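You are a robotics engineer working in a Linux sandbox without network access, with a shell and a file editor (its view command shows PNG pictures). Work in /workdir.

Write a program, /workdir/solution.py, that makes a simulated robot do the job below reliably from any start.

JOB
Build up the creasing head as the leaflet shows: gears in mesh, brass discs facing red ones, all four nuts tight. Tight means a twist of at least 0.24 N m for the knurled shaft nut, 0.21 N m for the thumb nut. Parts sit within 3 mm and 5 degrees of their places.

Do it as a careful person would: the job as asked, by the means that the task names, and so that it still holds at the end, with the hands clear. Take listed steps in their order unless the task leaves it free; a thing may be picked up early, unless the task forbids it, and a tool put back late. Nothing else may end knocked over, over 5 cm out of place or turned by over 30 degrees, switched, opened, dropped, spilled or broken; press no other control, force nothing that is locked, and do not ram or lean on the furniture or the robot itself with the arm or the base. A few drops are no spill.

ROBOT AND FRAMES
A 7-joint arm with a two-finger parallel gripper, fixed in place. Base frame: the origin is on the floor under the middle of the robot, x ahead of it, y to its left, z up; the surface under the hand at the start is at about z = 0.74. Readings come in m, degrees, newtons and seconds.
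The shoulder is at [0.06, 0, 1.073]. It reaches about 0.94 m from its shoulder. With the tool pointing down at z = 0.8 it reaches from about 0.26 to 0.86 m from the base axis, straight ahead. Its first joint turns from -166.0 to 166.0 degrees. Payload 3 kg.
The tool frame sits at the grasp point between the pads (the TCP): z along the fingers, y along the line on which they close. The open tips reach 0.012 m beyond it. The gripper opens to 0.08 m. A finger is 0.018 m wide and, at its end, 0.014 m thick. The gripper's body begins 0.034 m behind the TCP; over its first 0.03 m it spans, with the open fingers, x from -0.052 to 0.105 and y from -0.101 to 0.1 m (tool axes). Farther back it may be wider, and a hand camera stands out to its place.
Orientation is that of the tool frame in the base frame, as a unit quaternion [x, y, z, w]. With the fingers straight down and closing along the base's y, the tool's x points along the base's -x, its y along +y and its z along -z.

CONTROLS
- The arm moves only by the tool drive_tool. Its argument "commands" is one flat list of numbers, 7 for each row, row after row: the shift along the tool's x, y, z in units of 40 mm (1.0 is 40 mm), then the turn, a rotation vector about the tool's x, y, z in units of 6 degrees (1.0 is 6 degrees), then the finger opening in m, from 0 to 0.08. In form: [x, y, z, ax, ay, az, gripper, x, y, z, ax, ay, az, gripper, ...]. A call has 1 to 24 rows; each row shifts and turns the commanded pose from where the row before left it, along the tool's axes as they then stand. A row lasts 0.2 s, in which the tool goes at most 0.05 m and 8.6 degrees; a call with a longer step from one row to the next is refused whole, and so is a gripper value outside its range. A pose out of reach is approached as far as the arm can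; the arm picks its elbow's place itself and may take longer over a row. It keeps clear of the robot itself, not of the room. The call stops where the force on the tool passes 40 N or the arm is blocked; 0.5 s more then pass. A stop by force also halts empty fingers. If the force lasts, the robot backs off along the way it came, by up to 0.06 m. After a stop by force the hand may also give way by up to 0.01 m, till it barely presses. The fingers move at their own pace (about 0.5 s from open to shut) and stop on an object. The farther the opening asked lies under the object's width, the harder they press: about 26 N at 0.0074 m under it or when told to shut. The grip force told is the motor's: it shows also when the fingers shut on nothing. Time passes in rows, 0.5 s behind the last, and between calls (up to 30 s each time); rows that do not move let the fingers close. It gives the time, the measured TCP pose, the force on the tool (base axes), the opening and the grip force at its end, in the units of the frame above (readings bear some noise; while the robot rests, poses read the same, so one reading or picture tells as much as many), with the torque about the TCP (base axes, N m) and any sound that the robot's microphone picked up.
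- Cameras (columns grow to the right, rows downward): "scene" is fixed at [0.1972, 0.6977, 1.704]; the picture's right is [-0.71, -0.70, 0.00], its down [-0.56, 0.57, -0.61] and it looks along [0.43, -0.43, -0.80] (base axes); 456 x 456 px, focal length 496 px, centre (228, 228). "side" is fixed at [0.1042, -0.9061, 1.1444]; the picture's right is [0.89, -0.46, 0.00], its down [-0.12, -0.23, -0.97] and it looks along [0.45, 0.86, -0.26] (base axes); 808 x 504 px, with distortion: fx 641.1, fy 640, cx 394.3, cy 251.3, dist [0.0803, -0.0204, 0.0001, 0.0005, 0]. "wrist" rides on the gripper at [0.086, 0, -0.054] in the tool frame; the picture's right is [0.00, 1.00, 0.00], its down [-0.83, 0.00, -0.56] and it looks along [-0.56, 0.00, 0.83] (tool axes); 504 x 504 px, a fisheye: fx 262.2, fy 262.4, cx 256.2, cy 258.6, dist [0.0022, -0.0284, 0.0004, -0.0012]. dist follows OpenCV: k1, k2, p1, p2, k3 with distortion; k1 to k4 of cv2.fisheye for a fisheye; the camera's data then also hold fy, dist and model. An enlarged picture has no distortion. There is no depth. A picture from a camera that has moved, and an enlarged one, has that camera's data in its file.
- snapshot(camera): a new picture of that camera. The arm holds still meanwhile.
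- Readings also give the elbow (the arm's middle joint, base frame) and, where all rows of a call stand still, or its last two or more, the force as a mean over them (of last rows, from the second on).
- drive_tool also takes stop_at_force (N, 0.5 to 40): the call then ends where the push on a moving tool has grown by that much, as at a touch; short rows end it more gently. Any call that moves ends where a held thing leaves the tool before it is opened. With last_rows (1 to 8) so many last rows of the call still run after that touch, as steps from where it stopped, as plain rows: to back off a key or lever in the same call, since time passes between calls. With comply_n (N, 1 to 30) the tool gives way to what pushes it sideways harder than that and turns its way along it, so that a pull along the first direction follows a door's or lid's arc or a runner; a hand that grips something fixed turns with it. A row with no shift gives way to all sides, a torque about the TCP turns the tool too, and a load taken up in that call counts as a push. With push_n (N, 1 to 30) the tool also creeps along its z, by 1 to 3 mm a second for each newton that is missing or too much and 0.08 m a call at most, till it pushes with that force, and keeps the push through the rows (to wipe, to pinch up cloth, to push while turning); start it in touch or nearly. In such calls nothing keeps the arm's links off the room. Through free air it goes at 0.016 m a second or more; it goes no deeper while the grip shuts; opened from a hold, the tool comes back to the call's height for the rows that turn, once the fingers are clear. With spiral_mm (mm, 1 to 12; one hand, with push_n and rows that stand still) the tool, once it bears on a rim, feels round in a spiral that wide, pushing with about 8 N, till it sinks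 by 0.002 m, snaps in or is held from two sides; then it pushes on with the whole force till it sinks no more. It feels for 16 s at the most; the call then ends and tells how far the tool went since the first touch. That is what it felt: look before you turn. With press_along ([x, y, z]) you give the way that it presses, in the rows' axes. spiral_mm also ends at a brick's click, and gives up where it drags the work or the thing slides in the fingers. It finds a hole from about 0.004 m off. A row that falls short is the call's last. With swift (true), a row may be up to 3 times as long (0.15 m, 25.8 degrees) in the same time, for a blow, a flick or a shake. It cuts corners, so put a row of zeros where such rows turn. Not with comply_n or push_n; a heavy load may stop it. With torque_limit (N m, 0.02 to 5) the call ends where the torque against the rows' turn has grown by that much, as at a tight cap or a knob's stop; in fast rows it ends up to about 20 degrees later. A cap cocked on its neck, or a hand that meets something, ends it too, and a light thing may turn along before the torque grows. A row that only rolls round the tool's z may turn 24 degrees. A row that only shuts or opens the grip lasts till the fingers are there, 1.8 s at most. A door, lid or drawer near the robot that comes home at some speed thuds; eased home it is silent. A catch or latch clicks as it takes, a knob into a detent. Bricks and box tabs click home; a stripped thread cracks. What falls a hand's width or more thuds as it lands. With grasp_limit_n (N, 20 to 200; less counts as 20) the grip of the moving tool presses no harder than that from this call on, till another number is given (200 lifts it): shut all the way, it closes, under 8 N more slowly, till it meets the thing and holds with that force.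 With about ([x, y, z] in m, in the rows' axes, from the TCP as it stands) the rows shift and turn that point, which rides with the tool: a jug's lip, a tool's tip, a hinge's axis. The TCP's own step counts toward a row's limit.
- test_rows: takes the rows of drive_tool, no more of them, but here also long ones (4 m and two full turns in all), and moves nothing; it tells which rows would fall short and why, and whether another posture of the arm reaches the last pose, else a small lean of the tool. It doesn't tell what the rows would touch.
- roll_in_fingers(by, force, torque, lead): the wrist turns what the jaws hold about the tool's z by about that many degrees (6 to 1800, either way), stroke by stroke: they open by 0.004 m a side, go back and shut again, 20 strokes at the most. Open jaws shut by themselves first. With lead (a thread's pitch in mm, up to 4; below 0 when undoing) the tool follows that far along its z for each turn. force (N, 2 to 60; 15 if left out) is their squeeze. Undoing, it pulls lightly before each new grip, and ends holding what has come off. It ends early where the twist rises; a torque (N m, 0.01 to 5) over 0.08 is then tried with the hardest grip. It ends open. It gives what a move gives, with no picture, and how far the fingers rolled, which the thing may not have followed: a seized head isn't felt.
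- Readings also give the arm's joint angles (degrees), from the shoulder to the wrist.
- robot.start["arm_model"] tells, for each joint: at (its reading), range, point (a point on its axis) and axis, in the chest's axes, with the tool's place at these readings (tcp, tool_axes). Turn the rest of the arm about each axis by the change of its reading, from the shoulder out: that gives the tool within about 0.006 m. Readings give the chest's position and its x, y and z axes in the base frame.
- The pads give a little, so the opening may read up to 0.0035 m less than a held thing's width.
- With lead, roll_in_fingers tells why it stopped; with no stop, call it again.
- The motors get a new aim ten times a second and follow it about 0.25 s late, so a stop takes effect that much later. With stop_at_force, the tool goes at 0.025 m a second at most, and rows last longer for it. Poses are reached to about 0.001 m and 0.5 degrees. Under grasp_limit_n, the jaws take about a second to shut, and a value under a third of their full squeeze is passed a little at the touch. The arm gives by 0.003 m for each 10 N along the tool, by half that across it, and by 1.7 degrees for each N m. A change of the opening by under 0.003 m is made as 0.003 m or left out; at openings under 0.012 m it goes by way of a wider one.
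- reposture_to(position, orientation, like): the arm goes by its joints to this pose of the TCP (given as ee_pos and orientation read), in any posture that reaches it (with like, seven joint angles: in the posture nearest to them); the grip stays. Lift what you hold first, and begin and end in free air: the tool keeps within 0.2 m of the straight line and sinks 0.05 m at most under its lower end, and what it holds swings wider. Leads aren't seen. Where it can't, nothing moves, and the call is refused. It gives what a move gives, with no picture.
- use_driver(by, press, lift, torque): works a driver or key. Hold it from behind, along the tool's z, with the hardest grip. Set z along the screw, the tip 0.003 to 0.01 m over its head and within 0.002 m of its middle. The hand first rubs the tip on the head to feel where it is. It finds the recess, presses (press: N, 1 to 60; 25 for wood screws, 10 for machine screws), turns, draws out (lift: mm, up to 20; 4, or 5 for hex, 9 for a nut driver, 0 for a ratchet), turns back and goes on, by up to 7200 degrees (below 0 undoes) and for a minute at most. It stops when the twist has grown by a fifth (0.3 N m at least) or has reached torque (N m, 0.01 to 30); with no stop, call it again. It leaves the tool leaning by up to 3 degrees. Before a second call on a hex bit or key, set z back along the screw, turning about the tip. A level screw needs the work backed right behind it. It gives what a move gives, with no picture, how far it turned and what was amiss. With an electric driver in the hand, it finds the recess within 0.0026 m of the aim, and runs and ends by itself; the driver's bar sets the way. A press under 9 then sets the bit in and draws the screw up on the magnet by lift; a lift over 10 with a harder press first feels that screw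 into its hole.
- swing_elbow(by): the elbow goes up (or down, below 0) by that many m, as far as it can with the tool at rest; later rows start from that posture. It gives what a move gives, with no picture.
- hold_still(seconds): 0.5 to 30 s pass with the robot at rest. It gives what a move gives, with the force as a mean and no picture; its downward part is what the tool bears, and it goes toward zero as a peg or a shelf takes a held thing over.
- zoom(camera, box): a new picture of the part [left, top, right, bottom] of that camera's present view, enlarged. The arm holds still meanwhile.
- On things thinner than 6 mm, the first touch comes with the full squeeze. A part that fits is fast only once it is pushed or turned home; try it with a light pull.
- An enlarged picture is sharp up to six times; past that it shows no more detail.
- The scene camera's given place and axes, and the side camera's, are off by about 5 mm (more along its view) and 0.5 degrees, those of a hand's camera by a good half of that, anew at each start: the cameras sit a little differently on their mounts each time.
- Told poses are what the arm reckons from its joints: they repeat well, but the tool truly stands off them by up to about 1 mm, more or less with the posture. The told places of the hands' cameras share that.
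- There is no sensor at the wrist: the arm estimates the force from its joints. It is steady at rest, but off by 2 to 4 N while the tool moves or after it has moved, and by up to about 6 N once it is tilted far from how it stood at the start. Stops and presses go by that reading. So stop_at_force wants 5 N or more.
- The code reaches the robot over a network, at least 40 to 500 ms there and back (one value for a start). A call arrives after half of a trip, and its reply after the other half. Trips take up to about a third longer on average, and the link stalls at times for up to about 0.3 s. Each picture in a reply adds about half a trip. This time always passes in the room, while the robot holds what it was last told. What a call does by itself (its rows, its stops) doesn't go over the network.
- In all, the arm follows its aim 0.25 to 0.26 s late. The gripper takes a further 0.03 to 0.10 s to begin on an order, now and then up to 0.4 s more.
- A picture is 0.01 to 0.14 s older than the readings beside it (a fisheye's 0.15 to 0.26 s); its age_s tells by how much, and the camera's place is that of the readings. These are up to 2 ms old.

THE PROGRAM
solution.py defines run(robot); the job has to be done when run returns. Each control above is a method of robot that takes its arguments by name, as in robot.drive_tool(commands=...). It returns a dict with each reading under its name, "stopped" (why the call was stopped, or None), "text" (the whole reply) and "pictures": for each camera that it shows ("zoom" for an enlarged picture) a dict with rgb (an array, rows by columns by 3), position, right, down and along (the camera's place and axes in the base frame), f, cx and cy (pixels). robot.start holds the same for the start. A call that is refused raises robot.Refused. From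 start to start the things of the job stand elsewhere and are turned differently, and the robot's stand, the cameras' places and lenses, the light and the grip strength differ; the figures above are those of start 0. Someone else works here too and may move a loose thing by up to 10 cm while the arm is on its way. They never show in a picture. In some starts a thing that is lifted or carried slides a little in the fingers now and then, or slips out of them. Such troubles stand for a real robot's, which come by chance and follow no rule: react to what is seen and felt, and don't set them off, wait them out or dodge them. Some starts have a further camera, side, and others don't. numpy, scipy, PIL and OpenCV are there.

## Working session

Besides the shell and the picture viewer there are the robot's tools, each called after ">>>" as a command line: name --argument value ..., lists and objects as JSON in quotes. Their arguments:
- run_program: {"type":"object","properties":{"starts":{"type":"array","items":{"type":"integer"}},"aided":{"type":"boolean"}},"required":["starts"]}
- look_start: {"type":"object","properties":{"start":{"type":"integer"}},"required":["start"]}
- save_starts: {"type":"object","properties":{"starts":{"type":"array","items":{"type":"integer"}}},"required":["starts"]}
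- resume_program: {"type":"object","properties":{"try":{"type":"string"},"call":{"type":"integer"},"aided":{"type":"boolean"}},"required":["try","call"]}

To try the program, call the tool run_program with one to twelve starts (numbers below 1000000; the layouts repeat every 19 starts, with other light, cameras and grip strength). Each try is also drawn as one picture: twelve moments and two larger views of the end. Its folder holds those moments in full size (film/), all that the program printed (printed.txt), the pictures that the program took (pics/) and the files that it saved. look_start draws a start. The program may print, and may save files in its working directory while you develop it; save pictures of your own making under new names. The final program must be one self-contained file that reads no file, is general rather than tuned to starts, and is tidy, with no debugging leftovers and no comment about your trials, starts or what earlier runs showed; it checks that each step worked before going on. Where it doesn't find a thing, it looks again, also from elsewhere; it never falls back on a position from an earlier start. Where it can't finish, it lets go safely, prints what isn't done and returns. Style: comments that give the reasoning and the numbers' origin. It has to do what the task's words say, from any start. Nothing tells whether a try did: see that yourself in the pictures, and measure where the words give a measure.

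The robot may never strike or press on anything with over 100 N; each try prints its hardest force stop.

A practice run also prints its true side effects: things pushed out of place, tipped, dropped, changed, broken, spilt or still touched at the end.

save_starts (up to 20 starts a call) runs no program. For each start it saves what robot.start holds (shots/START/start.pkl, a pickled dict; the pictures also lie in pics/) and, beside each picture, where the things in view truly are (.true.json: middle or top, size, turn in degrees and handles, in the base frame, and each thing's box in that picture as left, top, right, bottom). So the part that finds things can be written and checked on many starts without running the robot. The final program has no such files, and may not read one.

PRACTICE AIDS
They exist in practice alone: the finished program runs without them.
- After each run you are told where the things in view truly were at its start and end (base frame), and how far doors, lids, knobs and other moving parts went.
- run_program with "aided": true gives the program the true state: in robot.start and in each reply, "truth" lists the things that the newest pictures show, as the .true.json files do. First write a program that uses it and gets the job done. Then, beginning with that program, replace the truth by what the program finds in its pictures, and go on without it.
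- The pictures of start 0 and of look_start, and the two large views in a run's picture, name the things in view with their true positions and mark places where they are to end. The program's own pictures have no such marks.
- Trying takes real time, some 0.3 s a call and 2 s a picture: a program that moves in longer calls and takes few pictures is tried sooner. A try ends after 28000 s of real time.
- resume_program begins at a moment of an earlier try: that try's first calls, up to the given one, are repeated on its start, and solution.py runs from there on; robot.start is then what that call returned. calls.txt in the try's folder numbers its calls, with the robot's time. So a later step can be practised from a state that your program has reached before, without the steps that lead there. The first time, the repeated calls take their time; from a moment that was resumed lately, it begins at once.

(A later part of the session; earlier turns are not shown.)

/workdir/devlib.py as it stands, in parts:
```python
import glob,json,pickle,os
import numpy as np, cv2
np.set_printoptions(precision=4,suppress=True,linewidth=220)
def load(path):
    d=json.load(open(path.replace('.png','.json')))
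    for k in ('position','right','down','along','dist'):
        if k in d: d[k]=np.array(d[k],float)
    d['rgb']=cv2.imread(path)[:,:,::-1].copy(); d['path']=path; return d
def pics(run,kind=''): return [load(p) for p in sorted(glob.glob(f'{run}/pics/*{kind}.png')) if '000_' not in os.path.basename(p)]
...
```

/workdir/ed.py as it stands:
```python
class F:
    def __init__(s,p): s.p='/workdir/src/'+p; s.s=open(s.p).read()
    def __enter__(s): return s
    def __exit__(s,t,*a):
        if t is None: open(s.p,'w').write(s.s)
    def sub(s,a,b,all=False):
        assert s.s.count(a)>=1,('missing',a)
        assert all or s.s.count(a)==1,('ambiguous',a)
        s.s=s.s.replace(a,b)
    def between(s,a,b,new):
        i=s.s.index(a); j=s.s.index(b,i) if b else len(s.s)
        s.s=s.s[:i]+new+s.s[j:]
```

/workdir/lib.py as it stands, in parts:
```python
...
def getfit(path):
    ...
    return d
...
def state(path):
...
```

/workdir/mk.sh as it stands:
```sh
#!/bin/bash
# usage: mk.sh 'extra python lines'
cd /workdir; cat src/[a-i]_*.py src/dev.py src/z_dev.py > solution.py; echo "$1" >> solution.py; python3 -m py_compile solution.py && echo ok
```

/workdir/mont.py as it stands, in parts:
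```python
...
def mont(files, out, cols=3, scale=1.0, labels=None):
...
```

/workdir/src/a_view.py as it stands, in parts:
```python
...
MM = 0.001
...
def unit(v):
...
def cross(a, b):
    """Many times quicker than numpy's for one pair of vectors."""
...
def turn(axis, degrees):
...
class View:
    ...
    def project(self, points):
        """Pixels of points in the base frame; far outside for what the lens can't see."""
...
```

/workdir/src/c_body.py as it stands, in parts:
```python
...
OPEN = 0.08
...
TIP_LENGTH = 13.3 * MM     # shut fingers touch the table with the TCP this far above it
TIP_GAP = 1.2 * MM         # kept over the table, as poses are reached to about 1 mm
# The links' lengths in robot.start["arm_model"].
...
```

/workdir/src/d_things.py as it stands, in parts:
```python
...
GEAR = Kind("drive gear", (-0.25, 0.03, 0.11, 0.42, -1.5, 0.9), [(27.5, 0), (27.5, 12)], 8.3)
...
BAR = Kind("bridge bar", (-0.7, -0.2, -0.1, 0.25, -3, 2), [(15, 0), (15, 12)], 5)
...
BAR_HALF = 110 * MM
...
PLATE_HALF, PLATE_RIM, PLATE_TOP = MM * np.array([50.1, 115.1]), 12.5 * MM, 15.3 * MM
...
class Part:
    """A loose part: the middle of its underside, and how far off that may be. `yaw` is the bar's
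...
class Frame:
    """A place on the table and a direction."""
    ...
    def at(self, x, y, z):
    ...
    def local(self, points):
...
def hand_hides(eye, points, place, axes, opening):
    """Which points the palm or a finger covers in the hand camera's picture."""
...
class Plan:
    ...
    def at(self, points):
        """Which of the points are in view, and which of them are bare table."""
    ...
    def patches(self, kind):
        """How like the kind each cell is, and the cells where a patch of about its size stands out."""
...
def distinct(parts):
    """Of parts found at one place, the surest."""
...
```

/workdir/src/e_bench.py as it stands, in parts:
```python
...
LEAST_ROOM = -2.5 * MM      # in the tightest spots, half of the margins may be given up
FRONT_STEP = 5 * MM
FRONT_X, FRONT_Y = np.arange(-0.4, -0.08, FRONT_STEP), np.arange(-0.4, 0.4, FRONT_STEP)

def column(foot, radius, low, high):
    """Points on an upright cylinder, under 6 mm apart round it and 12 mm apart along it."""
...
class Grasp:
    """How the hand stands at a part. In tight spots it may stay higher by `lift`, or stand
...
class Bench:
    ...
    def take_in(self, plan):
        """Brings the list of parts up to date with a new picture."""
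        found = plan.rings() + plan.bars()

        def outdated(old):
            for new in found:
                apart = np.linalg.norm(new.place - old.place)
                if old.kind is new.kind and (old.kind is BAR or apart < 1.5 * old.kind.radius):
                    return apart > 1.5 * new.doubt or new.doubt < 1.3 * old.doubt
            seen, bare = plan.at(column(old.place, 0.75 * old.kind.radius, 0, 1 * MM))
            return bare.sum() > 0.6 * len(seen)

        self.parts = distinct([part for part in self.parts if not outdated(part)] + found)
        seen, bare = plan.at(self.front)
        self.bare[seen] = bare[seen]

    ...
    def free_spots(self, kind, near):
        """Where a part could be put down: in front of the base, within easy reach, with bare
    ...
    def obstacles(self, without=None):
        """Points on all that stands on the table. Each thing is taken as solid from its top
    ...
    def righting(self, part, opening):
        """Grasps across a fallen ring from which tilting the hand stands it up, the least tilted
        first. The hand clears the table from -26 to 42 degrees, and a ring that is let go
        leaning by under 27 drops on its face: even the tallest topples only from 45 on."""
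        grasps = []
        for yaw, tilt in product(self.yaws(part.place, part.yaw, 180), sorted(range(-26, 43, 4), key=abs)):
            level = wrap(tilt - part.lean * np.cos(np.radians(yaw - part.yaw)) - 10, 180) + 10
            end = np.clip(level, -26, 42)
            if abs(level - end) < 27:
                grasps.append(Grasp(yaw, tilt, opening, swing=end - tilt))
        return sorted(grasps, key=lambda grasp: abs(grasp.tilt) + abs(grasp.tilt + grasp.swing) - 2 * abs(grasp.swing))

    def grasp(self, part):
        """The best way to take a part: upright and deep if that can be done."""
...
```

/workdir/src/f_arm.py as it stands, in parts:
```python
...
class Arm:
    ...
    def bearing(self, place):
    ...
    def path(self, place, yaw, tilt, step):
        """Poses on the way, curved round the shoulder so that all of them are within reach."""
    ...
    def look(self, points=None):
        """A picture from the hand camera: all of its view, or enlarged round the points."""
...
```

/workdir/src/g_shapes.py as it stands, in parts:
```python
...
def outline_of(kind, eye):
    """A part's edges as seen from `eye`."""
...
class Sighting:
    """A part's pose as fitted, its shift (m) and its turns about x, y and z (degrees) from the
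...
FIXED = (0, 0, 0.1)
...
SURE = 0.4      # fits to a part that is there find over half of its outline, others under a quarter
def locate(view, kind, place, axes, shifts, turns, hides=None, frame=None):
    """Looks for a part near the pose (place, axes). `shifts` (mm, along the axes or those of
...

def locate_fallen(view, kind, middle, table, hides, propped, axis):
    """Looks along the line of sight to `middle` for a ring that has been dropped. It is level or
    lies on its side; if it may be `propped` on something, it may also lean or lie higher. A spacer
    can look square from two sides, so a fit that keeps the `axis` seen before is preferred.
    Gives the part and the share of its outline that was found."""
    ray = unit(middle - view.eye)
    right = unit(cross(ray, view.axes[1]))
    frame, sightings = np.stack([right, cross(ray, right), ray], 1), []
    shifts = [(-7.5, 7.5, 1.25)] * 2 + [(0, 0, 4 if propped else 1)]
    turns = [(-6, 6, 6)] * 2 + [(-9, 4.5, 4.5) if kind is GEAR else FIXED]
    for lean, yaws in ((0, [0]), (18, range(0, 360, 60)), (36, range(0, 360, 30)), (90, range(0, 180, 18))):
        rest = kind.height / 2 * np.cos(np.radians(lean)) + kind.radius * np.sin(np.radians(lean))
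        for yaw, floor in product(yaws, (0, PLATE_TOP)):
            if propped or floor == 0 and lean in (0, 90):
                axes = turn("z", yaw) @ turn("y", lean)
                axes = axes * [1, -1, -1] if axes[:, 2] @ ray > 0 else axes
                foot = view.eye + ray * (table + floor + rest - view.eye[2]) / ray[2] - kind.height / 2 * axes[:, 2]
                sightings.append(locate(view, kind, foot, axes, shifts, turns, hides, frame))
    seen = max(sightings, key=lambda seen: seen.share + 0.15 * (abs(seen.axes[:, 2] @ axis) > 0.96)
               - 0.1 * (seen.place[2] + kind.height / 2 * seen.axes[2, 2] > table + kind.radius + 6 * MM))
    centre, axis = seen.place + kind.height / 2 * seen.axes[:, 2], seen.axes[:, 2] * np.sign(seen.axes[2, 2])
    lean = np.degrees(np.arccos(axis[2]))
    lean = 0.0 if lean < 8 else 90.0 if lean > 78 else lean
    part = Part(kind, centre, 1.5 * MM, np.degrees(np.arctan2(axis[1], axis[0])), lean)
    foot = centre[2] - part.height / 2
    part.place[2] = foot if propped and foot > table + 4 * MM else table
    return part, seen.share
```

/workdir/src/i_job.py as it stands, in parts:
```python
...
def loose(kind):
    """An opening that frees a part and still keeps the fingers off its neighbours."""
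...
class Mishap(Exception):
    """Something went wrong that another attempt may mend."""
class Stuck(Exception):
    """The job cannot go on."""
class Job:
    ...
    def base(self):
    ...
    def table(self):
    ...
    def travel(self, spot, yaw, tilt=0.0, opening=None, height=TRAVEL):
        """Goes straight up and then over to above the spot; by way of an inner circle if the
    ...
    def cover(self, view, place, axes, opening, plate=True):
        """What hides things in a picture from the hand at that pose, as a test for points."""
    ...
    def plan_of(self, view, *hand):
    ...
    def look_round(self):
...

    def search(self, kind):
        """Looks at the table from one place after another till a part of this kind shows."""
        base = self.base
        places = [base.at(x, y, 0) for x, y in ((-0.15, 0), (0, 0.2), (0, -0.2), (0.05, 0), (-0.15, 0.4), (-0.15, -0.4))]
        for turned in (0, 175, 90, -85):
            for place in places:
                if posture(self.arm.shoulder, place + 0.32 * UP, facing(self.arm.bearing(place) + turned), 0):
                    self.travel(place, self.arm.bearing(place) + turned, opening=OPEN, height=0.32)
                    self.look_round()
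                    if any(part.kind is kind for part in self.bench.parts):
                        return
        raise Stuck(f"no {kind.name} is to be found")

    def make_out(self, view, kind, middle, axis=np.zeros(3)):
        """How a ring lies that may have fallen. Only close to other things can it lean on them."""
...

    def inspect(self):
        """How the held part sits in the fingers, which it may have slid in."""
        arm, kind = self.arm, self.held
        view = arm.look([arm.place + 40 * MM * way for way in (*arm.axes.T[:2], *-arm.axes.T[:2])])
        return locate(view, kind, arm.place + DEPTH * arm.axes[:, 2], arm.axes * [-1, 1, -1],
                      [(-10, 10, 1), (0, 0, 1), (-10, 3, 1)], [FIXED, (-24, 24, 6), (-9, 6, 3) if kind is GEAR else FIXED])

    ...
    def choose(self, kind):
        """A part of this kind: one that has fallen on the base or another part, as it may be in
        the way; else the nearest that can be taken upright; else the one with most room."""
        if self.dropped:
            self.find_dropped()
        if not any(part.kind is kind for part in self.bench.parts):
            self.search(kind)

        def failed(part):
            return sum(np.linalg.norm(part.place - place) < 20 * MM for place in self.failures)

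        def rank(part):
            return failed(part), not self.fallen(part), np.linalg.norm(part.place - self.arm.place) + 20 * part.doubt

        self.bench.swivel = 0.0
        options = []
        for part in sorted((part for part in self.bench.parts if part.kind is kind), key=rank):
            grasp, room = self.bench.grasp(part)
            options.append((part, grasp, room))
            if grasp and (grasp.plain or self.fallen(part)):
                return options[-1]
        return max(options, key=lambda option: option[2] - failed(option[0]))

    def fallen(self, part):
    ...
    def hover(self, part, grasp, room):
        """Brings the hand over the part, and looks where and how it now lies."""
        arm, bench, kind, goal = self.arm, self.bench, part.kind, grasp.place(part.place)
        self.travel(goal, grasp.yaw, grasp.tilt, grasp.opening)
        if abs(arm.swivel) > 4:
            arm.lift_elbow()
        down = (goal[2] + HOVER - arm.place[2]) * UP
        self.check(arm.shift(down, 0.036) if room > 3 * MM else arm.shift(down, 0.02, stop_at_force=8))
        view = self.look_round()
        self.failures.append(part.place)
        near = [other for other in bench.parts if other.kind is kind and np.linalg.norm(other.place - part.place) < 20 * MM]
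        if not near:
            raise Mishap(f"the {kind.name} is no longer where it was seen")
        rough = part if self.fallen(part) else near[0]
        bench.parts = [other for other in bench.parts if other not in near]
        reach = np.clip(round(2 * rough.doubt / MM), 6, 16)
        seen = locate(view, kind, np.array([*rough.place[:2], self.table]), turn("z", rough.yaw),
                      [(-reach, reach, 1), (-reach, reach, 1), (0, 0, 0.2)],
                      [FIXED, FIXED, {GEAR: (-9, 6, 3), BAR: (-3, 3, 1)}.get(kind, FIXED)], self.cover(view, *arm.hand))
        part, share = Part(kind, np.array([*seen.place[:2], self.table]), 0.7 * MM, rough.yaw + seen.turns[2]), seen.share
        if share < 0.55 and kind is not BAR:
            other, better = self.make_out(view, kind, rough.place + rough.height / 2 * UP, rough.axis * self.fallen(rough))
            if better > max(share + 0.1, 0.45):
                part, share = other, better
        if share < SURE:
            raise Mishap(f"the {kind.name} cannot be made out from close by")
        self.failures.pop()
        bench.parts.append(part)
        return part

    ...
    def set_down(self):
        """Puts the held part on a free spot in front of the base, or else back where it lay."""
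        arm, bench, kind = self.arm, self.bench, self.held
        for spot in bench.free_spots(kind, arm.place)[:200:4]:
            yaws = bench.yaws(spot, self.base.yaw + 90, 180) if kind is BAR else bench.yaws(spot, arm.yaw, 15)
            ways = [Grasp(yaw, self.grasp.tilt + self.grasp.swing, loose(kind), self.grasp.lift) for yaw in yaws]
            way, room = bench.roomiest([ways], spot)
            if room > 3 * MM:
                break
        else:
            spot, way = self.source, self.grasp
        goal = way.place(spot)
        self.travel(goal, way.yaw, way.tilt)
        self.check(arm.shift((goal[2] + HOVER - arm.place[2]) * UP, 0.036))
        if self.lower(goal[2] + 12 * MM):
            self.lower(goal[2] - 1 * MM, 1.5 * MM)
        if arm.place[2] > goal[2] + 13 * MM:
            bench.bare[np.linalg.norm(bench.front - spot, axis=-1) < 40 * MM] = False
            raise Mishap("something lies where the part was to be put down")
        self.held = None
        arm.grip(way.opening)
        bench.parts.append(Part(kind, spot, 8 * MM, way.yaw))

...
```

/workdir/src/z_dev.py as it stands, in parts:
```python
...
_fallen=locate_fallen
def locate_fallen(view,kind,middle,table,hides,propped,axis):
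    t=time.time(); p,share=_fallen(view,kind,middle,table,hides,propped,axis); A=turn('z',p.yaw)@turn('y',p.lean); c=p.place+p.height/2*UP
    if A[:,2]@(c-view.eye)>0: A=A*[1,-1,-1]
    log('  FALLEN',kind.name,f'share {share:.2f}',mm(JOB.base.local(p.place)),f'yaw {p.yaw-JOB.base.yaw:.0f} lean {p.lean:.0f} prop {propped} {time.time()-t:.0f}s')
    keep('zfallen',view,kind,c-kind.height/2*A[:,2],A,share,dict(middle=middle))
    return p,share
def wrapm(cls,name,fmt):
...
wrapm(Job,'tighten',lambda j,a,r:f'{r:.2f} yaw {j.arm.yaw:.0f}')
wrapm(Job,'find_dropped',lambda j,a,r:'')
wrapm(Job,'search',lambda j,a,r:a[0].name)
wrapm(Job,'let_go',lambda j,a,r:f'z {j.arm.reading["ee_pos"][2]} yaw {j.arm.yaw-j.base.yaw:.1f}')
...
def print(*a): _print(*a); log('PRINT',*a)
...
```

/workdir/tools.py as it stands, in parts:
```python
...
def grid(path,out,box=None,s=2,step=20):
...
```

```bash
cd /workdir && python3 - <<'EOF'
from ed import F
with F('g_shapes.py') as f:
    s=f.s; i=s.index('def locate_fallen')
    f.s=s[:i]+'''def locate_fallen(view, kind, middle, table, hides, may_rest, axis):
    """Looks along the line of sight to `middle` for a ring that has been dropped: level, leaning or
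    on its side, on the table or as high as the plate, as far as may_rest(middle, raised, leaning)
    allows. A spacer can look square from two sides, so a fit that keeps the `axis` seen before is
    preferred. Gives the part and the share of its outline that was found."""
    ray = unit(middle - view.eye)
    right = unit(cross(ray, view.axes[1]))
    frame = np.stack([right, cross(ray, right), ray], 1)
    turns = [(-6, 6, 6)] * 2 + [(-9, 4.5, 4.5) if kind is GEAR else FIXED]
    best, most = Sighting(middle, np.eye(3), np.zeros(3), np.zeros(3), 0.0), 0.0
    for lean, yaws in ((0, [0]), (18, range(0, 360, 60)), (36, range(0, 360, 30)), (90, range(0, 180, 18))):
        rest = kind.height / 2 * np.cos(np.radians(lean)) + kind.radius * np.sin(np.radians(lean))
        for yaw, floor in product(yaws, (0, PLATE_TOP)):
            centre, leaning = view.eye + ray * (table + floor + rest - view.eye[2]) / ray[2], 0 < lean < 90
            if may_rest(centre, floor > 0, leaning):
                axes = turn("z", yaw) @ turn("y", lean)
                axes = axes * [1, -1, -1] if axes[:, 2] @ ray > 0 else axes
                shifts = [(-7.5, 7.5, 1.25)] * 2 + [(0, 0, 3 if floor or leaning else 1)]
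                seen = locate(view, kind, centre - kind.height / 2 * axes[:, 2], axes, shifts, turns, hides, frame)
                score = seen.share + 0.15 * (abs(seen.axes[:, 2] @ axis) > 0.96) - 0.05 * (floor > 0) - 0.05 * leaning
                if score > most:
                    best, most = seen, score
    centre, axis = best.place + kind.height / 2 * best.axes[:, 2], best.axes[:, 2] * np.sign(best.axes[2, 2])
    # A lean that is within 15 degrees of level or of lying makes no odds to the grasp.
    lean = np.degrees(np.arccos(min(axis[2], 1.0)))
    lean = 0.0 if lean < 15 else 90.0 if lean > 75 else lean
    part = Part(kind, centre, 1.5 * MM, np.degrees(np.arctan2(axis[1], axis[0])), lean)
    foot = centre[2] - part.height / 2
    part.place[2] = foot if foot > table + 3 * MM else table
    return part, best.share
'''
with F('i_job.py') as f:
    s=f.s; i=s.index('    def search(self, kind):'); j=s.index('    def inspect(self):')
    f.s=s[:i]+'''    def make_out(self, view, kind, middle, axis):
        """How a ring lies that may have fallen. Only close to other things can it be propped up."""
        points = self.bench.obstacles()

        def may_rest(centre, raised, leaning):
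            if np.all(np.abs(self.base.local(centre))[:2] < PLATE_HALF - 4 * MM):
                return raised
            return not (raised or leaning) or np.hypot(*(points - centre).T[:2]).min() < kind.radius + 8 * MM

        return locate_fallen(view, kind, middle, self.table, self.cover(view, *self.arm.hand, False), may_rest, axis)

    def search(self, kind, places):
        """Looks down on the places, with the hand turned four ways, till a part of this kind turns
        up where none was known. It need not be upright, nor on the bare table."""
        arm, bench = self.arm, self.bench
        known = [part.place for part in bench.parts if part.kind is kind]
        for turned, place in product((0, 175, 90, -85), places):
            out = (place - arm.shoulder) * [1, 1, 0]
            spot = arm.shoulder + unit(out) * np.clip(np.linalg.norm(out), 0.35, 0.7)
            self.travel(spot, arm.bearing(spot) + turned, opening=OPEN, height=0.28)
            view = self.look_round()
            if any(part.kind is kind and all(np.linalg.norm(part.place - old) > 20 * MM for old in known)
                   for part in bench.parts):
                return True
            plan = self.plan_of(view, *arm.hand, False)
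            middles = [plan.grid[cell] for cell in plan.patches(kind)[1] if kind is not BAR]
            middles = [middle for middle in middles if np.hypot(*(middle - place)[:2]) < 0.25
                       and all(np.linalg.norm(middle - part.place) > 25 * MM for part in bench.parts)]
            for middle in middles[:2]:
                close = arm.look(column(middle, kind.radius + 15 * MM, 0, 1 * MM))
                part, share = self.make_out(close, kind, middle, np.zeros(3))
                if share > 0.5:
                    bench.parts.append(part)
                    return True
        return False

    def find_dropped(self):
        if self.dropped:
            kind, self.dropped = self.dropped, None
            self.search(kind, [self.left_at])

'''+s[j:]
    f.sub('''        if self.dropped:
            self.find_dropped()
        if not any(part.kind is kind for part in self.bench.parts):
            self.search(kind)
''','''        self.find_dropped()
        if not any(part.kind is kind for part in self.bench.parts):
            places = [self.base.at(x, y, 0) for x, y in ((-0.15, 0), (0, 0.2), (0, -0.2), (0.05, 0), (-0.15, 0.4), (-0.15, -0.4))]
            if not self.search(kind, places):
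                raise Stuck(f"no {kind.name} is to be found")
''')
    f.sub('''            if self.dropped:
                self.find_dropped()
            bench.swivel''','''            self.find_dropped()
            bench.swivel''')
    f.sub('''            if better > max(share + 0.1, 0.45):
                part, share = other, better
''','''            if better > max(share + 0.1, 0.5):
                part, share = other, better
            elif self.fallen(rough):
                part, share = rough, SURE       # it has been made out before, from a better side
''')
    f.sub('''        self.failures.append(part.place)
        raise Mishap(f"the fingers did not get round''','''        self.failures.append(part.place)
        if self.fallen(part):
            bench.parts.remove(part)
            self.dropped, self.left_at = part.kind, part.place
        raise Mishap(f"the fingers did not get round''')
    f.sub('''            ways = [Grasp(yaw, self.grasp.tilt + self.grasp.swing, loose(kind), self.grasp.lift) for yaw in yaws]
''','''            ways = [Grasp(yaw, tilt, loose(kind), self.grasp.lift) for yaw in yaws]
''')
    f.sub('''        arm, bench, kind = self.arm, self.bench, self.held
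        for spot in bench.free_spots(kind, arm.place)''','''        arm, bench, kind = self.arm, self.bench, self.held
        tilt = np.clip(self.grasp.tilt + self.grasp.swing, *TILTS)
        for spot in bench.free_spots(kind, arm.place)''')
with F('e_bench.py') as f:
    f.sub('''FRONT_STEP = 5 * MM
''','''TILTS = (-26, 42)           # between these, the hand clears the table when the fingertips touch it
FRONT_STEP = 5 * MM
''')
    f.sub('''        first. The hand clears the table from -26 to 42 degrees, and a ring that is let go
        leaning by under 27 drops on its face: even the tallest topples only from 45 on."""''','''        first. A ring that is let go leaning by under 27 degrees drops on its face: even the
        tallest topples only from 45 on."""''')
    f.sub("sorted(range(-26, 43, 4), key=abs)","sorted(range(TILTS[0], TILTS[1] + 1, 4), key=abs)")
    f.sub("np.clip(level, -26, 42)","np.clip(level, *TILTS)")
with F('z_dev.py') as f:
    f.sub("hides,propped,axis):","hides,may_rest,axis):")
    f.sub("hides,propped,axis); A","hides,may_rest,axis); A")
    f.sub(" prop {propped} "," ")
    f.sub("wrapm(Job,'find_dropped',lambda j,a,r:'')\n","")
    f.sub("wrapm(Job,'search',lambda j,a,r:a[0].name)","wrapm(Job,'search',lambda j,a,r:f'{a[0].name} {len(a[1])} {r}')")
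EOF
./mk.sh ''; cat > t_fal.py <<'EOF'
from lib import *
for p in sorted(glob.glob(f'runs/{sys.argv[1]}*/fits/*zfallen.pkl')):
    d=getfit(p); v=d['view']; st=state(os.path.dirname(p)+'/../state1.pkl'); kind=d['K']
    hides=lambda q: st.hides(v.eye,q,False)|hand_hides(v.eye,q,*d['tool'])
    st.parts=[q for q in st.parts if q.kind is BAR]; points=st.obstacles()
    def may_rest(centre, raised, leaning):
        if np.all(np.abs(st.base.local(centre))[:2] < PLATE_HALF - 4 * MM): return raised
        return not (raised or leaning) or np.hypot(*(points - centre).T[:2]).min() < kind.radius + 8 * MM
    pt,sh=locate_fallen(v,kind,d['middle'],d['table'],hides,may_rest,np.zeros(3))
    print(p[14:-12].replace('/fits/',':'),kind.name.split()[-2],f"{d['share']:.2f} -> {sh:.2f} {(st.base.local(pt.place)*1000).round(0)} l{pt.lean:.0f}",flush=True)
EOF
python3 t_fal.py 029 | paste - -; grep -h -o "the hardest at [0-9]* N" runs/0[12]*/trace.txt | sort | uniq -c | sort -k5 -n | tail -8
```

```text
ok
11:0037 blue 0.94 -> 0.93 [-29.  59.  16.] l0	11:0040 blue 0.71 -> 0.71 [-29.  60.  16.] l0
11:0109 yellow 0.84 -> 0.79 [42. 60. 17.] l0	11:0112 yellow 0.80 -> 0.80 [42. 59. 16.] l0
11:0170 shaft 0.63 -> 0.66 [-20. -58.  17.] l0	11:0173 shaft 0.80 -> 0.79 [-20. -58.  17.] l0
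11:0183 shaft 0.87 -> 0.87 [-34. -58.  17.] l0	11:0223 drive 0.74 -> 0.74 [-76.  17.   5.] l18
11:0227 drive 0.72 -> 0.72 [-76.  17.   6.] l18	3:0037 blue 0.88 -> 0.87 [-47.  79.  16.] l0
3:0041 blue 0.69 -> 0.71 [-46.  79.  17.] l0	3:0049 blue 0.41 -> 0.42 [-49.  83.   7.] l44
3:0101 red 0.85 -> 0.83 [-21. -56.  15.] l0	3:0104 red 0.72 -> 0.72 [-20. -56.  16.] l0
3:0141 yellow 0.84 -> 0.84 [-27.  54.  16.] l0	3:0145 yellow 0.66 -> 0.66 [-26.  52.  16.] l0
3:0185 shaft 0.66 -> 0.64 [-19. -58.  15.] l0	3:0188 shaft 0.86 -> 0.86 [-20. -58.  17.] l0
3:0228 drive 0.84 -> 0.84 [-48.  11.  17.] l0	3:0231 drive 0.41 -> 0.41 [-44.  12.  13.] l0
4:0037 blue 0.93 -> 0.91 [-33.  59.  17.] l0	4:0040 blue 0.84 -> 0.84 [-32.  60.  16.] l0
4:0054 blue 0.53 -> 0.57 [-29.  59.  14.] l0	4:0105 red 0.74 -> 0.74 [-129.  -59.   12.] l0
4:0108 red 0.74 -> 0.77 [-129.  -59.   12.] l0	4:0142 red 0.82 -> 0.83 [-154.   64.   11.] l0
4:0146 red 0.75 -> 0.76 [-154.   65.   12.] l0	4:0187 yellow 0.85 -> 0.85 [36. 59. 16.] l0
4:0191 yellow 0.70 -> 0.70 [35. 59. 17.] l0	4:0220 shaft 0.39 -> 0.39 [-141.   98.    0.] l90
4:0251 shaft 0.60 -> 0.66 [-20. -57.  16.] l0	4:0254 shaft 0.86 -> 0.86 [-20. -58.  17.] l0
4:0265 shaft 0.55 -> 0.55 [-32. -50.  15.] l0	4:0269 shaft 0.65 -> 0.62 [-29. -50.  19.] l0
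4:0295 shaft 0.66 -> 0.66 [-107.  -23.    0.] l0	4:0325 drive 0.85 -> 0.86 [-44.  17.  16.] l0
4:0328 drive 0.78 -> 0.79 [-42.  18.  15.] l0	4:0333 drive 0.77 -> 0.77 [-43.  17.  16.] l0
   1439 the hardest at 40 N
    226 the hardest at 79 N
```

```bash
cd /workdir && grep -l "hardest at 79" runs/0*/trace.txt; grep -H -o -E "^[0-9]+ \[[0-9]+\] drive_tool \{[^}]*\}|passed its limit at [0-9]+ N" runs/0[12]*/trace.txt | grep -B1 "passed its" | grep -v "^--" | paste - - | sed 's/runs.//g; s/.trace.txt//g' | cut -c1-150; cat > vfal.py <<'EOF'
from lib import *
ims=[]
for a in sys.argv[1:]:
    run,c=a.split(':')
    d=getfit(sorted(glob.glob(f'runs/{run}/fits/{int(c):04d}_*.pkl'))[-1]); v=d['view']
    P=d.get('middle',d['place']); u=v.project(P); h=v.focal[0]*0.055/np.linalg.norm(P-v.eye); f=330/2/h
    M=np.array([[f,0,165-f*u[0]],[0,f,165-f*u[1]]]); im=cv2.warpAffine(np.clip(v.rgb[:,:,::-1],0,255).astype(np.uint8),M,(330,330),flags=cv2.INTER_CUBIC)
    sg=d['s']; Q=np.concatenate([sg.place+e[0]@sg.axes.T for e in outline_of(d['K'],(v.eye-sg.place)@sg.axes)])
    for p in v.project(Q): cv2.circle(im,tuple(int(x) for x in (M@[*p,1])*16),12,(0,0,255),-1,cv2.LINE_AA,4)
    cv2.drawMarker(im,(165,165),(255,0,0)); cv2.putText(im,f"{a} {sg.share:.2f}",(3,14),0,0.5,(0,255,255),1); ims.append(im)
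mont(ims,'v/a.png',4)
EOF
python3 vfal.py 029_start3:49 029_start3:231 029_start4:220 029_start4:265
```

```text
runs/008_start0/trace.txt
runs/009_start0/trace.txt
runs/010_start0/trace.txt
runs/011_start0/trace.txt
runs/012_start0/trace.txt
runs/013_start0/trace.txt
010_start0:21 [58] drive_tool {'commands': 24, 'stop_at_force': 6}	010_start0:passed its limit at 40 N
010_start0:passed its limit at 54 N	018_start0:85 [214] drive_tool {'commands': 9, 'stop_at_force': 7}
018_start0:passed its limit at 40 N	018_start0:passed its limit at 40 N
021_start0:20 [43] drive_tool {'commands': 14, 'stop_at_force': 7}	021_start0:passed its limit at 40 N
021_start0:passed its limit at 40 N	024_start7:237 [536] drive_tool {'commands': 1}
024_start7:passed its limit at 40 N	024_start7:passed its limit at 40 N
029_start11:20 [50] drive_tool {'commands': 14, 'stop_at_force': 7}	029_start11:passed its limit at 40 N
029_start11:passed its limit at 40 N	029_start11:99 [255] drive_tool {'commands': 12, 'stop_at_force': 7}
029_start11:passed its limit at 40 N	029_start11:passed its limit at 40 N
```

View /workdir/v/a.png

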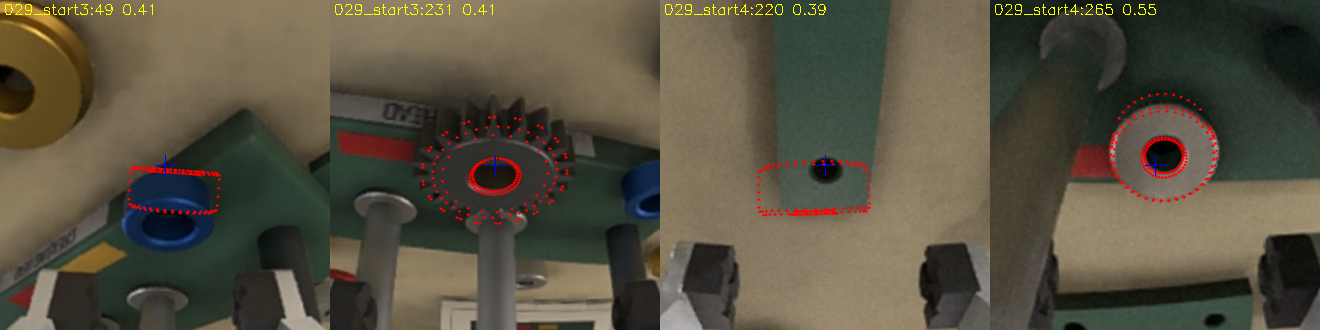

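```bash
cd /workdir && cat tr.py; python3 tr.py 029_start11 94 102 | cut -c1-250; grep -E "^\[(9[3-9]|10[01]) " runs/029_start11/log.txt | cut -c1-150; grep -E "^99 " runs/029_start11/trace.txt | cut -c200-700
```

```text
from lib import *
for n,name,kw,rec,last in pickle.load(open(f'runs/{sys.argv[1]}/trace.pkl','rb')):
    if int(sys.argv[2])<=n<=int(sys.argv[3]) and 'ee_pos' in rec:
        A=Rotation.from_quat(rec['orientation']).as_matrix(); c=np.array(kw.get('commands',[0]*7)).reshape(-1,7)
        print(n,name[0],len(c),(c[:,:3].sum(0)*40).round(1).tolist(),round(c[:,5].sum()*6),'|',(np.array(rec['ee_pos'])*1000).round(1).tolist(),round(np.degrees(np.arctan2(-A[0,1],A[1,1])),1),rec['contact_force'],rec['torque'][2],rec['gripper_width'],(rec['stopped'] or '')[8:40],*[v for k,v in rec.items() if 'sound' in k or 'heard' in k])
94 d 6 [0.0, 0.0, -226.5] 0 | [439.9, 74.1, 981.3] 90.2 [-0.6, 0.3, -0.6] 0.08 0.0588 
95 d 10 [-19.5, -155.4, 0.0] 75 | [585.4, 0.3, 980.8] 15.4 [-0.7, 0.9, -0.8] 0.01 0.0437 
96 d 6 [0.0, 0.0, 180.5] 0 | [584.3, 1.1, 800.0] 15.1 [-1.2, 1.9, 0.2] 0.01 0.0437 
98 d 1 [-0.0, -1.9, 1.3] 0 | [585.4, -0.8, 798.9] 14.9 [-0.8, 0.9, -0.5] -0.01 0.0437 
99 d 12 [0.0, 0.0, 45.0] 0 | [585.2, -1.1, 752.8] 14.9 [0.1, 0.4, 0.5] -0.01 0.0437 in row 12: the force on the tool
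100 d 2 [-0.0, -0.0, -1.0] 0 | [585.1, -1.0, 753.6] 14.9 [-1.1, 0.0, -0.9] -0.04 0.0437 
101 d 1 [0.0, 0.0, 0.0] 0 | [585.0, -1.0, 753.5] 14.9 [-1.0, 0.1, -0.7] -0.03 0.0268 
102 d 6 [-0.8, -0.6, -225.5] 0 | [585.0, -1.0, 979.2] 14.9 [-0.8, -0.1, -1.0] -0.01 0.0268 
[93 196s] set_down [-220.0, 125.0] z 0.7538
[93 196s] ####  drop_at long yellow spacer [0.035, 0.06, 0.2]
[93 196s] choose long yellow spacer at [-75.8, 50.6] doubt 2.1 yaw 15 tilt 0 op 44 lift 0 aside 0 swing 0 room 4.6
[97 202s]    hover long yellow spacer share 0.74 [1.2, 0.1, -0.0] [-0.0, -0.0]
[101 210s] take width 0.0268 grip 36.0 z 0.7535 F [-1.   0.1 -0.7] swivel 4
[101 210s] get_at long yellow spacer yaw 15 tilt 0 op 44 lift 0 aside 0 swing 0 room 4.6
8.8, -5.7] stopped in row 12: the force on the tool passed its limit at 40 N (the readings are from after the stop); the commanded pose is now the measured one {'stops so far': '2, the hardest at 40 N', 'stopped in row 12': 'the force on the tool passed its limit at 40 N (the readings are from after the stop); the commanded pose is now the measured one'}
```

```bash
cd /workdir && grep -m1 -B1 "hardest at 79" runs/008_start0/trace.txt | cut -c1-420; grep -m1 -B1 "at 54 N" runs/010_start0/trace.txt | cut -c1-330; grep -E "^23[5-8] " runs/024_start7/trace.txt | cut -c1-260
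```

```text
15 [35] drive_tool {'commands': 6} 26.6 [0.5833, 0.1736, 0.9799] [-0.385, 0.923, -0.001, -0.002] [1.1, -1.4, 0.8] [0.4, -0.04, 0.07] 0.0798 0.1 [12.0, 7.0, 6.5, 124.0, -1.1, 49.2, -26.2] None {}
16 [37] drive_tool {'commands': 4} 28.5 [0.5852, 0.1705, 0.8043] [-0.371, 0.928, 0.002, 0.007] [-2.1, -1.7, 1.1] [0.29, -0.43, -0.08] 0.0798 0.0 [14.3, 27.0, 3.3, 126.7, -2.8, 25.7, -23.8] stopped in row 4: the force on the tool passed its limit at 79 N (the readings are from after the stop); the commanded pose is now the measured one {'stops so far': '1, the hardest at 79 N', 'stopped in row 4': 'the force on the to
26 [141] zoom {'camera': 'wrist', 'box': [163, 287, 365, 408]}
27 [172] roll_in_fingers {'by': 1800, 'force': 15, 'torque': 0.3, 'lead': 1.75} 244.3 [0.6484, 0.0752, 0.9095] [0.017, 1.0, 0.0, -0.005] [-5.8, -0.9, 2.9] [0.28, -0.25, -0.29] 0.0798 0.1 [16.7, 20.3, -9.7, 117.0, 5.0, 43.8, 5.8] the force on the tool passed its limit at 54 N (the readings are from after the stop); the commanded 
235 [533] drive_tool {'commands': 1} 385.8 [0.5148, 0.1448, 0.7981] [0.708, -0.706, 0.001, 0.0] [-0.3, -0.5, 0.5] [-0.01, 0.06, 0.02] 0.0441 0.0 [1.2, 21.0, 14.1, 140.5, -15.2, 19.8, -61.4] None {}
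236 [536] drive_tool {'commands': 12, 'stop_at_force': 7} 388.8 [0.515, 0.1448, 0.7524] [0.708, -0.706, 0.001, 0.0] [-0.2, -0.2, 1.4] [0.12, 0.05, -0.01] 0.0441 0.1 [4.7, 28.5, 9.7, 138.2, -19.3, 14.4, -58.2] None {}
237 [536] drive_tool {'commands': 1} 389.6 [0.5136, 0.1448, 0.7526] [0.708, -0.706, 0.0, 0.001] [-0.6, -1.2, 0.6] [0.13, 0.01, 0.08] 0.039 0.1 [4.6, 28.4, 9.7, 138.4, -19.3, 14.4, -58.2] stopped in row 1: the force on the tool passed its limit at 40 N (the rea
238 [537] drive_tool {'commands': 1} 390.6 [0.5137, 0.1448, 0.7525] [0.708, -0.706, 0.0, 0.001] [-0.4, -1.1, 0.6] [0.13, 0.03, 0.07] 0.0438 0.0 [4.6, 28.4, 9.7, 138.4, -19.3, 14.4, -58.2] None {'mean force': [-0.42, -1.12, 0.56], 'stops so far': '1, the hardes
```

```bash
cd /workdir && python3 - <<'EOF'
from ed import F
with F('c_body.py') as f:
    f.sub("TIP_GAP = 1.2 * MM ","TIP_GAP = 1.5 * MM ")
with F('e_bench.py') as f:
    f.sub('''        self.parts = distinct([part for part in self.parts if not outdated(part)] + found)
''','''        def within_bar(part):
            """The bar's end with its hole can pass for a nut."""
            return part.kind is not BAR and any(
                np.all(np.abs(Frame(bar.place, bar.yaw).local(part.place)) < (BAR_HALF, BAR.radius, 3 * MM))
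                for bar in parts if bar.kind is BAR)

        parts = [part for part in self.parts if not outdated(part)] + found
        self.parts = distinct([part for part in parts if not within_bar(part)])
''')
EOF
./mk.sh ''
```

```text
ok
```

>>> run_program --starts '[100,112,116]'

```text
start 100: the program ran to its end; ended at 1354 s after 944 calls; force stops 0; side effects: none; picture: runs/030_start100/film.png
truly, at the start (base frame, m): drive gear middle [0.496, 0.221, 0.746], turned -43.0 degrees; short blue spacer middle [0.613, -0.273, 0.746], turned -51.0 degrees; brass creasing disc middle [0.729, 0.385, 0.747], turned 44.0 degrees; long yellow spacer middle [0.474, 0.133, 0.754], turned 111.0 degrees; brass creasing disc middle [0.621, 0.453, 0.747], turned 81.0 degrees; medium green spacer middle [0.498, 0.053, 0.75], turned 121.0 degrees; brass creasing disc middle [0.524, 0.507, 0.747], turned -155.0 degrees; drive gear middle [0.638, 0.26, 0.746], turned -83.0 degrees; short blue spacer middle [0.747, -0.034, 0.746], turned 87.0 degrees; red grooved disc middle [0.717, -0.272, 0.747], turned 138.0 degrees; long yellow spacer middle [0.797, 0.195, 0.754], turned -75.0 degrees; red grooved disc middle [0.557, -0.39, 0.747], turned 142.0 degrees; medium green spacer middle [0.716, 0.488, 0.75], turned -176.0 degrees; red grooved disc middle [0.659, -0.126, 0.747], turned 12.0 degrees; bridge bar middle [0.639, 0.093, 0.746], turned -93.0 degrees; knurled shaft nut middle [0.895, -0.209, 0.747], turned -88.0 degrees
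truly, at the end (base frame, m): drive gear middle [0.71, 0.125, 0.766], turned -40.0 degrees; short blue spacer middle [0.71, 0.075, 0.778], turned -56.0 degrees; brass creasing disc middle [0.71, 0.125, 0.791], turned 40.0 degrees; long yellow spacer middle [0.71, 0.075, 0.812], turned 102.0 degrees; brass creasing disc middle [0.71, 0.125, 0.833], turned 70.0 degrees; medium green spacer middle [0.71, 0.075, 0.85], turned 114.0 degrees; brass creasing disc middle [0.71, 0.125, 0.867], turned -168.0 degrees; drive gear middle [0.71, 0.075, 0.766], turned -98.0 degrees; short blue spacer middle [0.71, 0.125, 0.778], turned 79.0 degrees; red grooved disc middle [0.71, 0.075, 0.833], turned 139.0 degrees; long yellow spacer middle [0.71, 0.125, 0.812], turned -80.0 degrees; red grooved disc middle [0.71, 0.075, 0.867], turned 134.0 degrees; medium green spacer middle [0.71, 0.125, 0.85], turned 179.0 degrees; red grooved disc middle [0.71, 0.074, 0.791], turned 8.0 degrees; bridge bar middle [0.71, 0.1, 0.905], turned -90.0 degrees; knurled shaft nut middle [0.71, 0.125, 0.881], turned -126.0 degrees
Trying again: the shaft nut is no longer where it was seen.
done 25 sim 1354s real 1996s

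start 112: the program ran to its end; ended at 1531 s after 975 calls; force stops 0; side effects: none; picture: runs/030_start112/film.png
truly, at the start (base frame, m): drive gear middle [0.628, 0.231, 0.746], turned 79.0 degrees; short blue spacer middle [0.79, -0.388, 0.746], turned -149.0 degrees; brass creasing disc middle [0.478, 0.046, 0.747], turned 53.0 degrees; long yellow spacer middle [0.595, -0.32, 0.754], turned 15.0 degrees; brass creasing disc middle [0.538, 0.3, 0.747], turned 35.0 degrees; medium green spacer middle [0.893, -0.225, 0.75], turned 119.0 degrees; brass creasing disc middle [0.576, 0.1, 0.747], turned 136.0 degrees; drive gear middle [0.67, 0.107, 0.746], turned -82.0 degrees; short blue spacer middle [0.494, -0.232, 0.746], turned 90.0 degrees; red grooved disc middle [0.722, -0.505, 0.747], turned 86.0 degrees; long yellow spacer middle [0.743, 0.22, 0.754], turned 159.0 degrees; red grooved disc middle [0.638, -0.461, 0.747], turned 138.0 degrees; medium green spacer middle [0.629, 0.296, 0.75], turned -166.0 degrees; red grooved disc middle [0.705, -0.292, 0.747], turned -133.0 degrees; bridge bar middle [0.572, -0.075, 0.746], turned 85.0 degrees; knurled shaft nut middle [0.645, -0.378, 0.747], turned 174.0 degrees
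truly, at the end (base frame, m): drive gear middle [0.66, -0.125, 0.766], turned 102.0 degrees; short blue spacer middle [0.66, -0.125, 0.778], turned -147.0 degrees; brass creasing disc middle [0.66, -0.125, 0.791], turned 54.0 degrees; long yellow spacer middle [0.66, -0.175, 0.812], turned 18.0 degrees; brass creasing disc middle [0.66, -0.125, 0.867], turned 29.0 degrees; medium green spacer middle [0.66, -0.125, 0.85], turned 87.0 degrees; brass creasing disc middle [0.66, -0.125, 0.833], turned 131.0 degrees; drive gear middle [0.66, -0.175, 0.766], turned -77.0 degrees; short blue spacer middle [0.66, -0.175, 0.778], turned 89.0 degrees; red grooved disc middle [0.66, -0.175, 0.867], turned 82.0 degrees; long yellow spacer middle [0.66, -0.125, 0.812], turned 164.0 degrees; red grooved disc middle [0.66, -0.175, 0.791], turned 129.0 degrees; medium green spacer middle [0.66, -0.175, 0.85], turned -168.0 degrees; red grooved disc middle [0.66, -0.175, 0.833], turned -131.0 degrees; bridge bar middle [0.66, -0.15, 0.905], turned 90.0 degrees; knurled shaft nut middle [0.66, -0.125, 0.881], turned -158.0 degrees
Trying again: the long yellow spacer slipped out of the fingers.
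done 25 sim 1531s real 2240s

start 116: the program ran to its end; ended at 591 s after 288 calls; force stops 6, the hardest at 40 N; side effects: none; picture: runs/030_start116/film.png
truly, at the start (base frame, m): drive gear middle [0.453, 0.247, 0.746], turned -174.0 degrees; short blue spacer middle [0.819, -0.321, 0.746], turned 29.0 degrees; brass creasing disc middle [0.753, -0.176, 0.747], turned 118.0 degrees; long yellow spacer middle [0.582, -0.234, 0.754], turned 172.0 degrees; brass creasing disc middle [0.642, 0.121, 0.747], turned 115.0 degrees; medium green spacer middle [0.741, -0.533, 0.75], turned 77.0 degrees; brass creasing disc middle [0.385, 0.154, 0.747], turned -23.0 degrees; drive gear middle [0.502, -0.031, 0.746], turned 147.0 degrees; short blue spacer middle [0.456, -0.291, 0.746], turned -96.0 degrees; red grooved disc middle [0.551, -0.336, 0.747], turned -133.0 degrees; long yellow spacer middle [0.779, -0.009, 0.754], turned 35.0 degrees; red grooved disc middle [0.662, -0.51, 0.747], turned 125.0 degrees; medium green spacer middle [0.559, 0.134, 0.75], turned -85.0 degrees; red grooved disc middle [0.41, -0.629, 0.747], turned 157.0 degrees; bridge bar middle [0.442, -0.175, 0.746], turned -27.0 degrees; knurled shaft nut middle [0.845, -0.243, 0.747], turned 174.0 degrees
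truly, at the end (base frame, m): drive gear middle [0.66, -0.175, 0.766], turned -166.0 degrees; short blue spacer middle [0.66, -0.175, 0.778], turned 40.0 degrees; brass creasing disc middle [0.753, -0.176, 0.747], turned 118.0 degrees; long yellow spacer middle [0.66, -0.175, 0.812], turned 172.0 degrees; brass creasing disc middle [0.66, -0.175, 0.791], turned 123.0 degrees; medium green spacer middle [0.741, -0.533, 0.75], turned 77.0 degrees; brass creasing disc middle [0.66, -0.175, 0.833], turned -20.0 degrees; drive gear middle [0.66, -0.226, 0.766], turned 159.0 degrees; short blue spacer middle [0.66, -0.225, 0.778], turned -98.0 degrees; red grooved disc middle [0.66, -0.225, 0.791], turned -135.0 degrees; long yellow spacer middle [0.66, -0.225, 0.812], turned 25.0 degrees; red grooved disc middle [0.66, -0.225, 0.833], turned 118.0 degrees; medium green spacer middle [0.66, -0.225, 0.85], turned -87.0 degrees; red grooved disc middle [0.41, -0.629, 0.747], turned 157.0 degrees; bridge bar middle [0.442, -0.175, 0.746], turned -27.0 degrees; knurled shaft nut middle [0.845, -0.243, 0.747], turned 174.0 degrees
Trying again: the arm did not get through: stopped in row 5: the arm was blocked; the commanded pose is now the measured one.
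Trying again: the arm did not get through: stopped in row 5: the force on the tool passed its limit at 40 N (the readings are from after the stop); the commanded pose is now the measured one.
Trying again: the arm did not get through: stopped in row 5: the force on the tool passed its limit at 40 N (the readings are from after the stop); the commanded pose is now the measured one.
Trying again: the arm did not get through: stopped in row 5: the arm was blocked; the commanded pose is now the measured one.
Trying again: the arm did not get through: stopped in row 5: the force on the tool passed its limit at 40 N (the readings are from after the stop); the commanded pose is now the measured one.
Trying again: the arm did not get through: stopped in row 5: the force on the tool passed its limit at 40 N (the readings are from after the stop); the commanded pose is now the measured one.
Trying again: the arm did not get through: stopped in row 5: the force on the tool passed its limit at 40 N (the readings are from after the stop); the commanded pose is now the measured one.
Trying again: the arm did not get through: stopped in row 5: the arm was blocked; the commanded pose is now the measured one.
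Trying again: the arm did not get through: stopped in row 5: the arm was blocked; the commanded pose is now the measured one.
Trying again: the arm did not get through: stopped in row 5: the force on the tool passed its limit at 40 N (the readings are from after the stop); the commanded pose is now the measured one.
STUCK 13 too many attempts went wrong
done 13 sim 590s real 608s
```

```bash
cd /workdir && python3 summ.py 030 | cut -c1-170 | grep -v "did not get through"; grep -n -A8 "== 13" runs/030_start116/log.txt | cut -c1-170; grep -B4 -m1 "was blocked" runs/030_start116/trace.txt | cut -c1-260
```

```text
030_start100 twist 0.56 0.57 0.15 0.53 0.44 | start 1443 1441 1774 1773 | z -1.0..1.0 | held tilt -0.9..0.5 x -0.9..0.7 z -0.1..1.5
    hover 0.48bri 0.64sha 0.69bra | inspect 0.62bri 0.64dri 0.65dri | behold 0.62blu 0.62blu 0.63dri
     [32 78s] drag bridge bar by [-48.3, 12.9, 0.0] now [[-114.6, 6.2]]
     [308 540s] PRINT Trying again: the shaft nut is no longer where it was seen.
     [481 750s] search shaft nut 6 True
030_start112 twist 0.34 0.29 0.40 0.05 0.37 | start 1442 1434 1777 1770 | z -1.1..0.5 | held tilt -0.8..0.5 x -0.6..0.8 z -5.3..1.0
    hover 0.62bri 0.65red 0.65sha | inspect 0.64dri 0.64dri 0.69bri | behold 0.63blu 0.63blu 0.63bri
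     [32 79s] drag bridge bar by [-34.6, 20.0, 0.0] now [[-121.0, 93.5]]
     [157 306s] PRINT Trying again: the long yellow spacer slipped out of the fingers.
     [160 311s] search long yellow spacer 1 True
030_start116 twist | start | z -0.7..0.3 | held tilt -0.6..0.2 x -0.8..1.1 z 0.3..1.2
    hover 0.49yel 0.60blu 0.65dri | inspect 0.60dri 0.64dri 0.82bra | behold 0.60blu 0.62yel 0.63dri
     [287 585s] PRINT STUCK 13 too many attempts went wrong
103:[227 478s] == 13 put a medium green spacer on the shaft by the yellow label
104-[227 478s] choose medium green spacer at [81.6, -331.6] doubt 1.6 yaw 120 tilt 40 op 44 lift 0 aside 0 swing 0 room 3.9
105-[230 488s] PRINT Trying again: the arm did not get through: stopped in row 5: the arm was blocked; the commanded pose is now the measured one.
106-[233 490s] choose medium green spacer at [81.6, -331.6] doubt 1.6 yaw 120 tilt 40 op 44 lift 0 aside 0 swing 0 room 3.9
107-[236 498s] PRINT Trying again: the arm did not get through: stopped in row 5: the force on the tool passed its limit at 40 N (the readings are from after the stop); t
108-[239 502s] choose medium green spacer at [81.6, -331.6] doubt 1.6 yaw 120 tilt 40 op 44 lift 0 aside 0 swing 0 room 3.9
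109-[242 509s] PRINT Trying again: the arm did not get through: stopped in row 5: the force on the tool passed its limit at 40 N (the readings are from after the stop); t
110-[245 512s] choose medium green spacer at [81.6, -331.6] doubt 1.6 yaw 120 tilt 40 op 44 lift 0 aside 0 swing 0 room 3.9
111-[248 519s] PRINT Trying again: the arm did not get through: stopped in row 5: the arm was blocked; the commanded pose is now the measured one.
226 [486] drive_tool {'commands': 12} 478.0 [0.571, -0.2249, 0.9785] [0.002, 1.0, -0.002, 0.001] [1.9, -0.3, -0.2] [0.29, 0.19, 0.0] 0.0799 0.0 [13.8, 10.1, -38.4, 122.9, 8.1, 49.3, -29.3] None {}
227 [488] zoom {'camera': 'wrist', 'box': [213, 267, 297, 351]}
228 [493] drive_tool {'commands': 16} 484.6 [0.7404, -0.5275, 0.9793] [0.815, -0.468, 0.297, 0.171] [1.1, 0.4, -0.1] [0.22, 0.03, 0.04] 0.0439 0.0 [-25.3, 51.0, -17.1, 70.6, -10.7, 23.7, -143.8] None {}
229 [495] swing_elbow {'by': 0.15} 485.8 [0.7404, -0.5275, 0.9793] [0.814, -0.468, 0.297, 0.171] [1.2, 0.4, -0.2] [0.22, 0.02, 0.05] 0.0439 0.0 [-25.3, 51.0, -17.1, 70.6, -10.7, 23.7, -143.8] None {'out of reach, approached as far as the arm can': 'row 1'}
230 [496] drive_tool {'commands': 5} 487.6 [0.74, -0.5277, 0.8624] [0.815, -0.467, 0.298, 0.17] [1.0, -1.0, -0.5] [0.14, 0.04, 0.13] 0.0439 0.0 [-25.0, 63.0, -19.1, 67.4, -9.5, 15.7, -140.4] stopped in row 5: the arm was blocked; the commanded pose is now the 
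```

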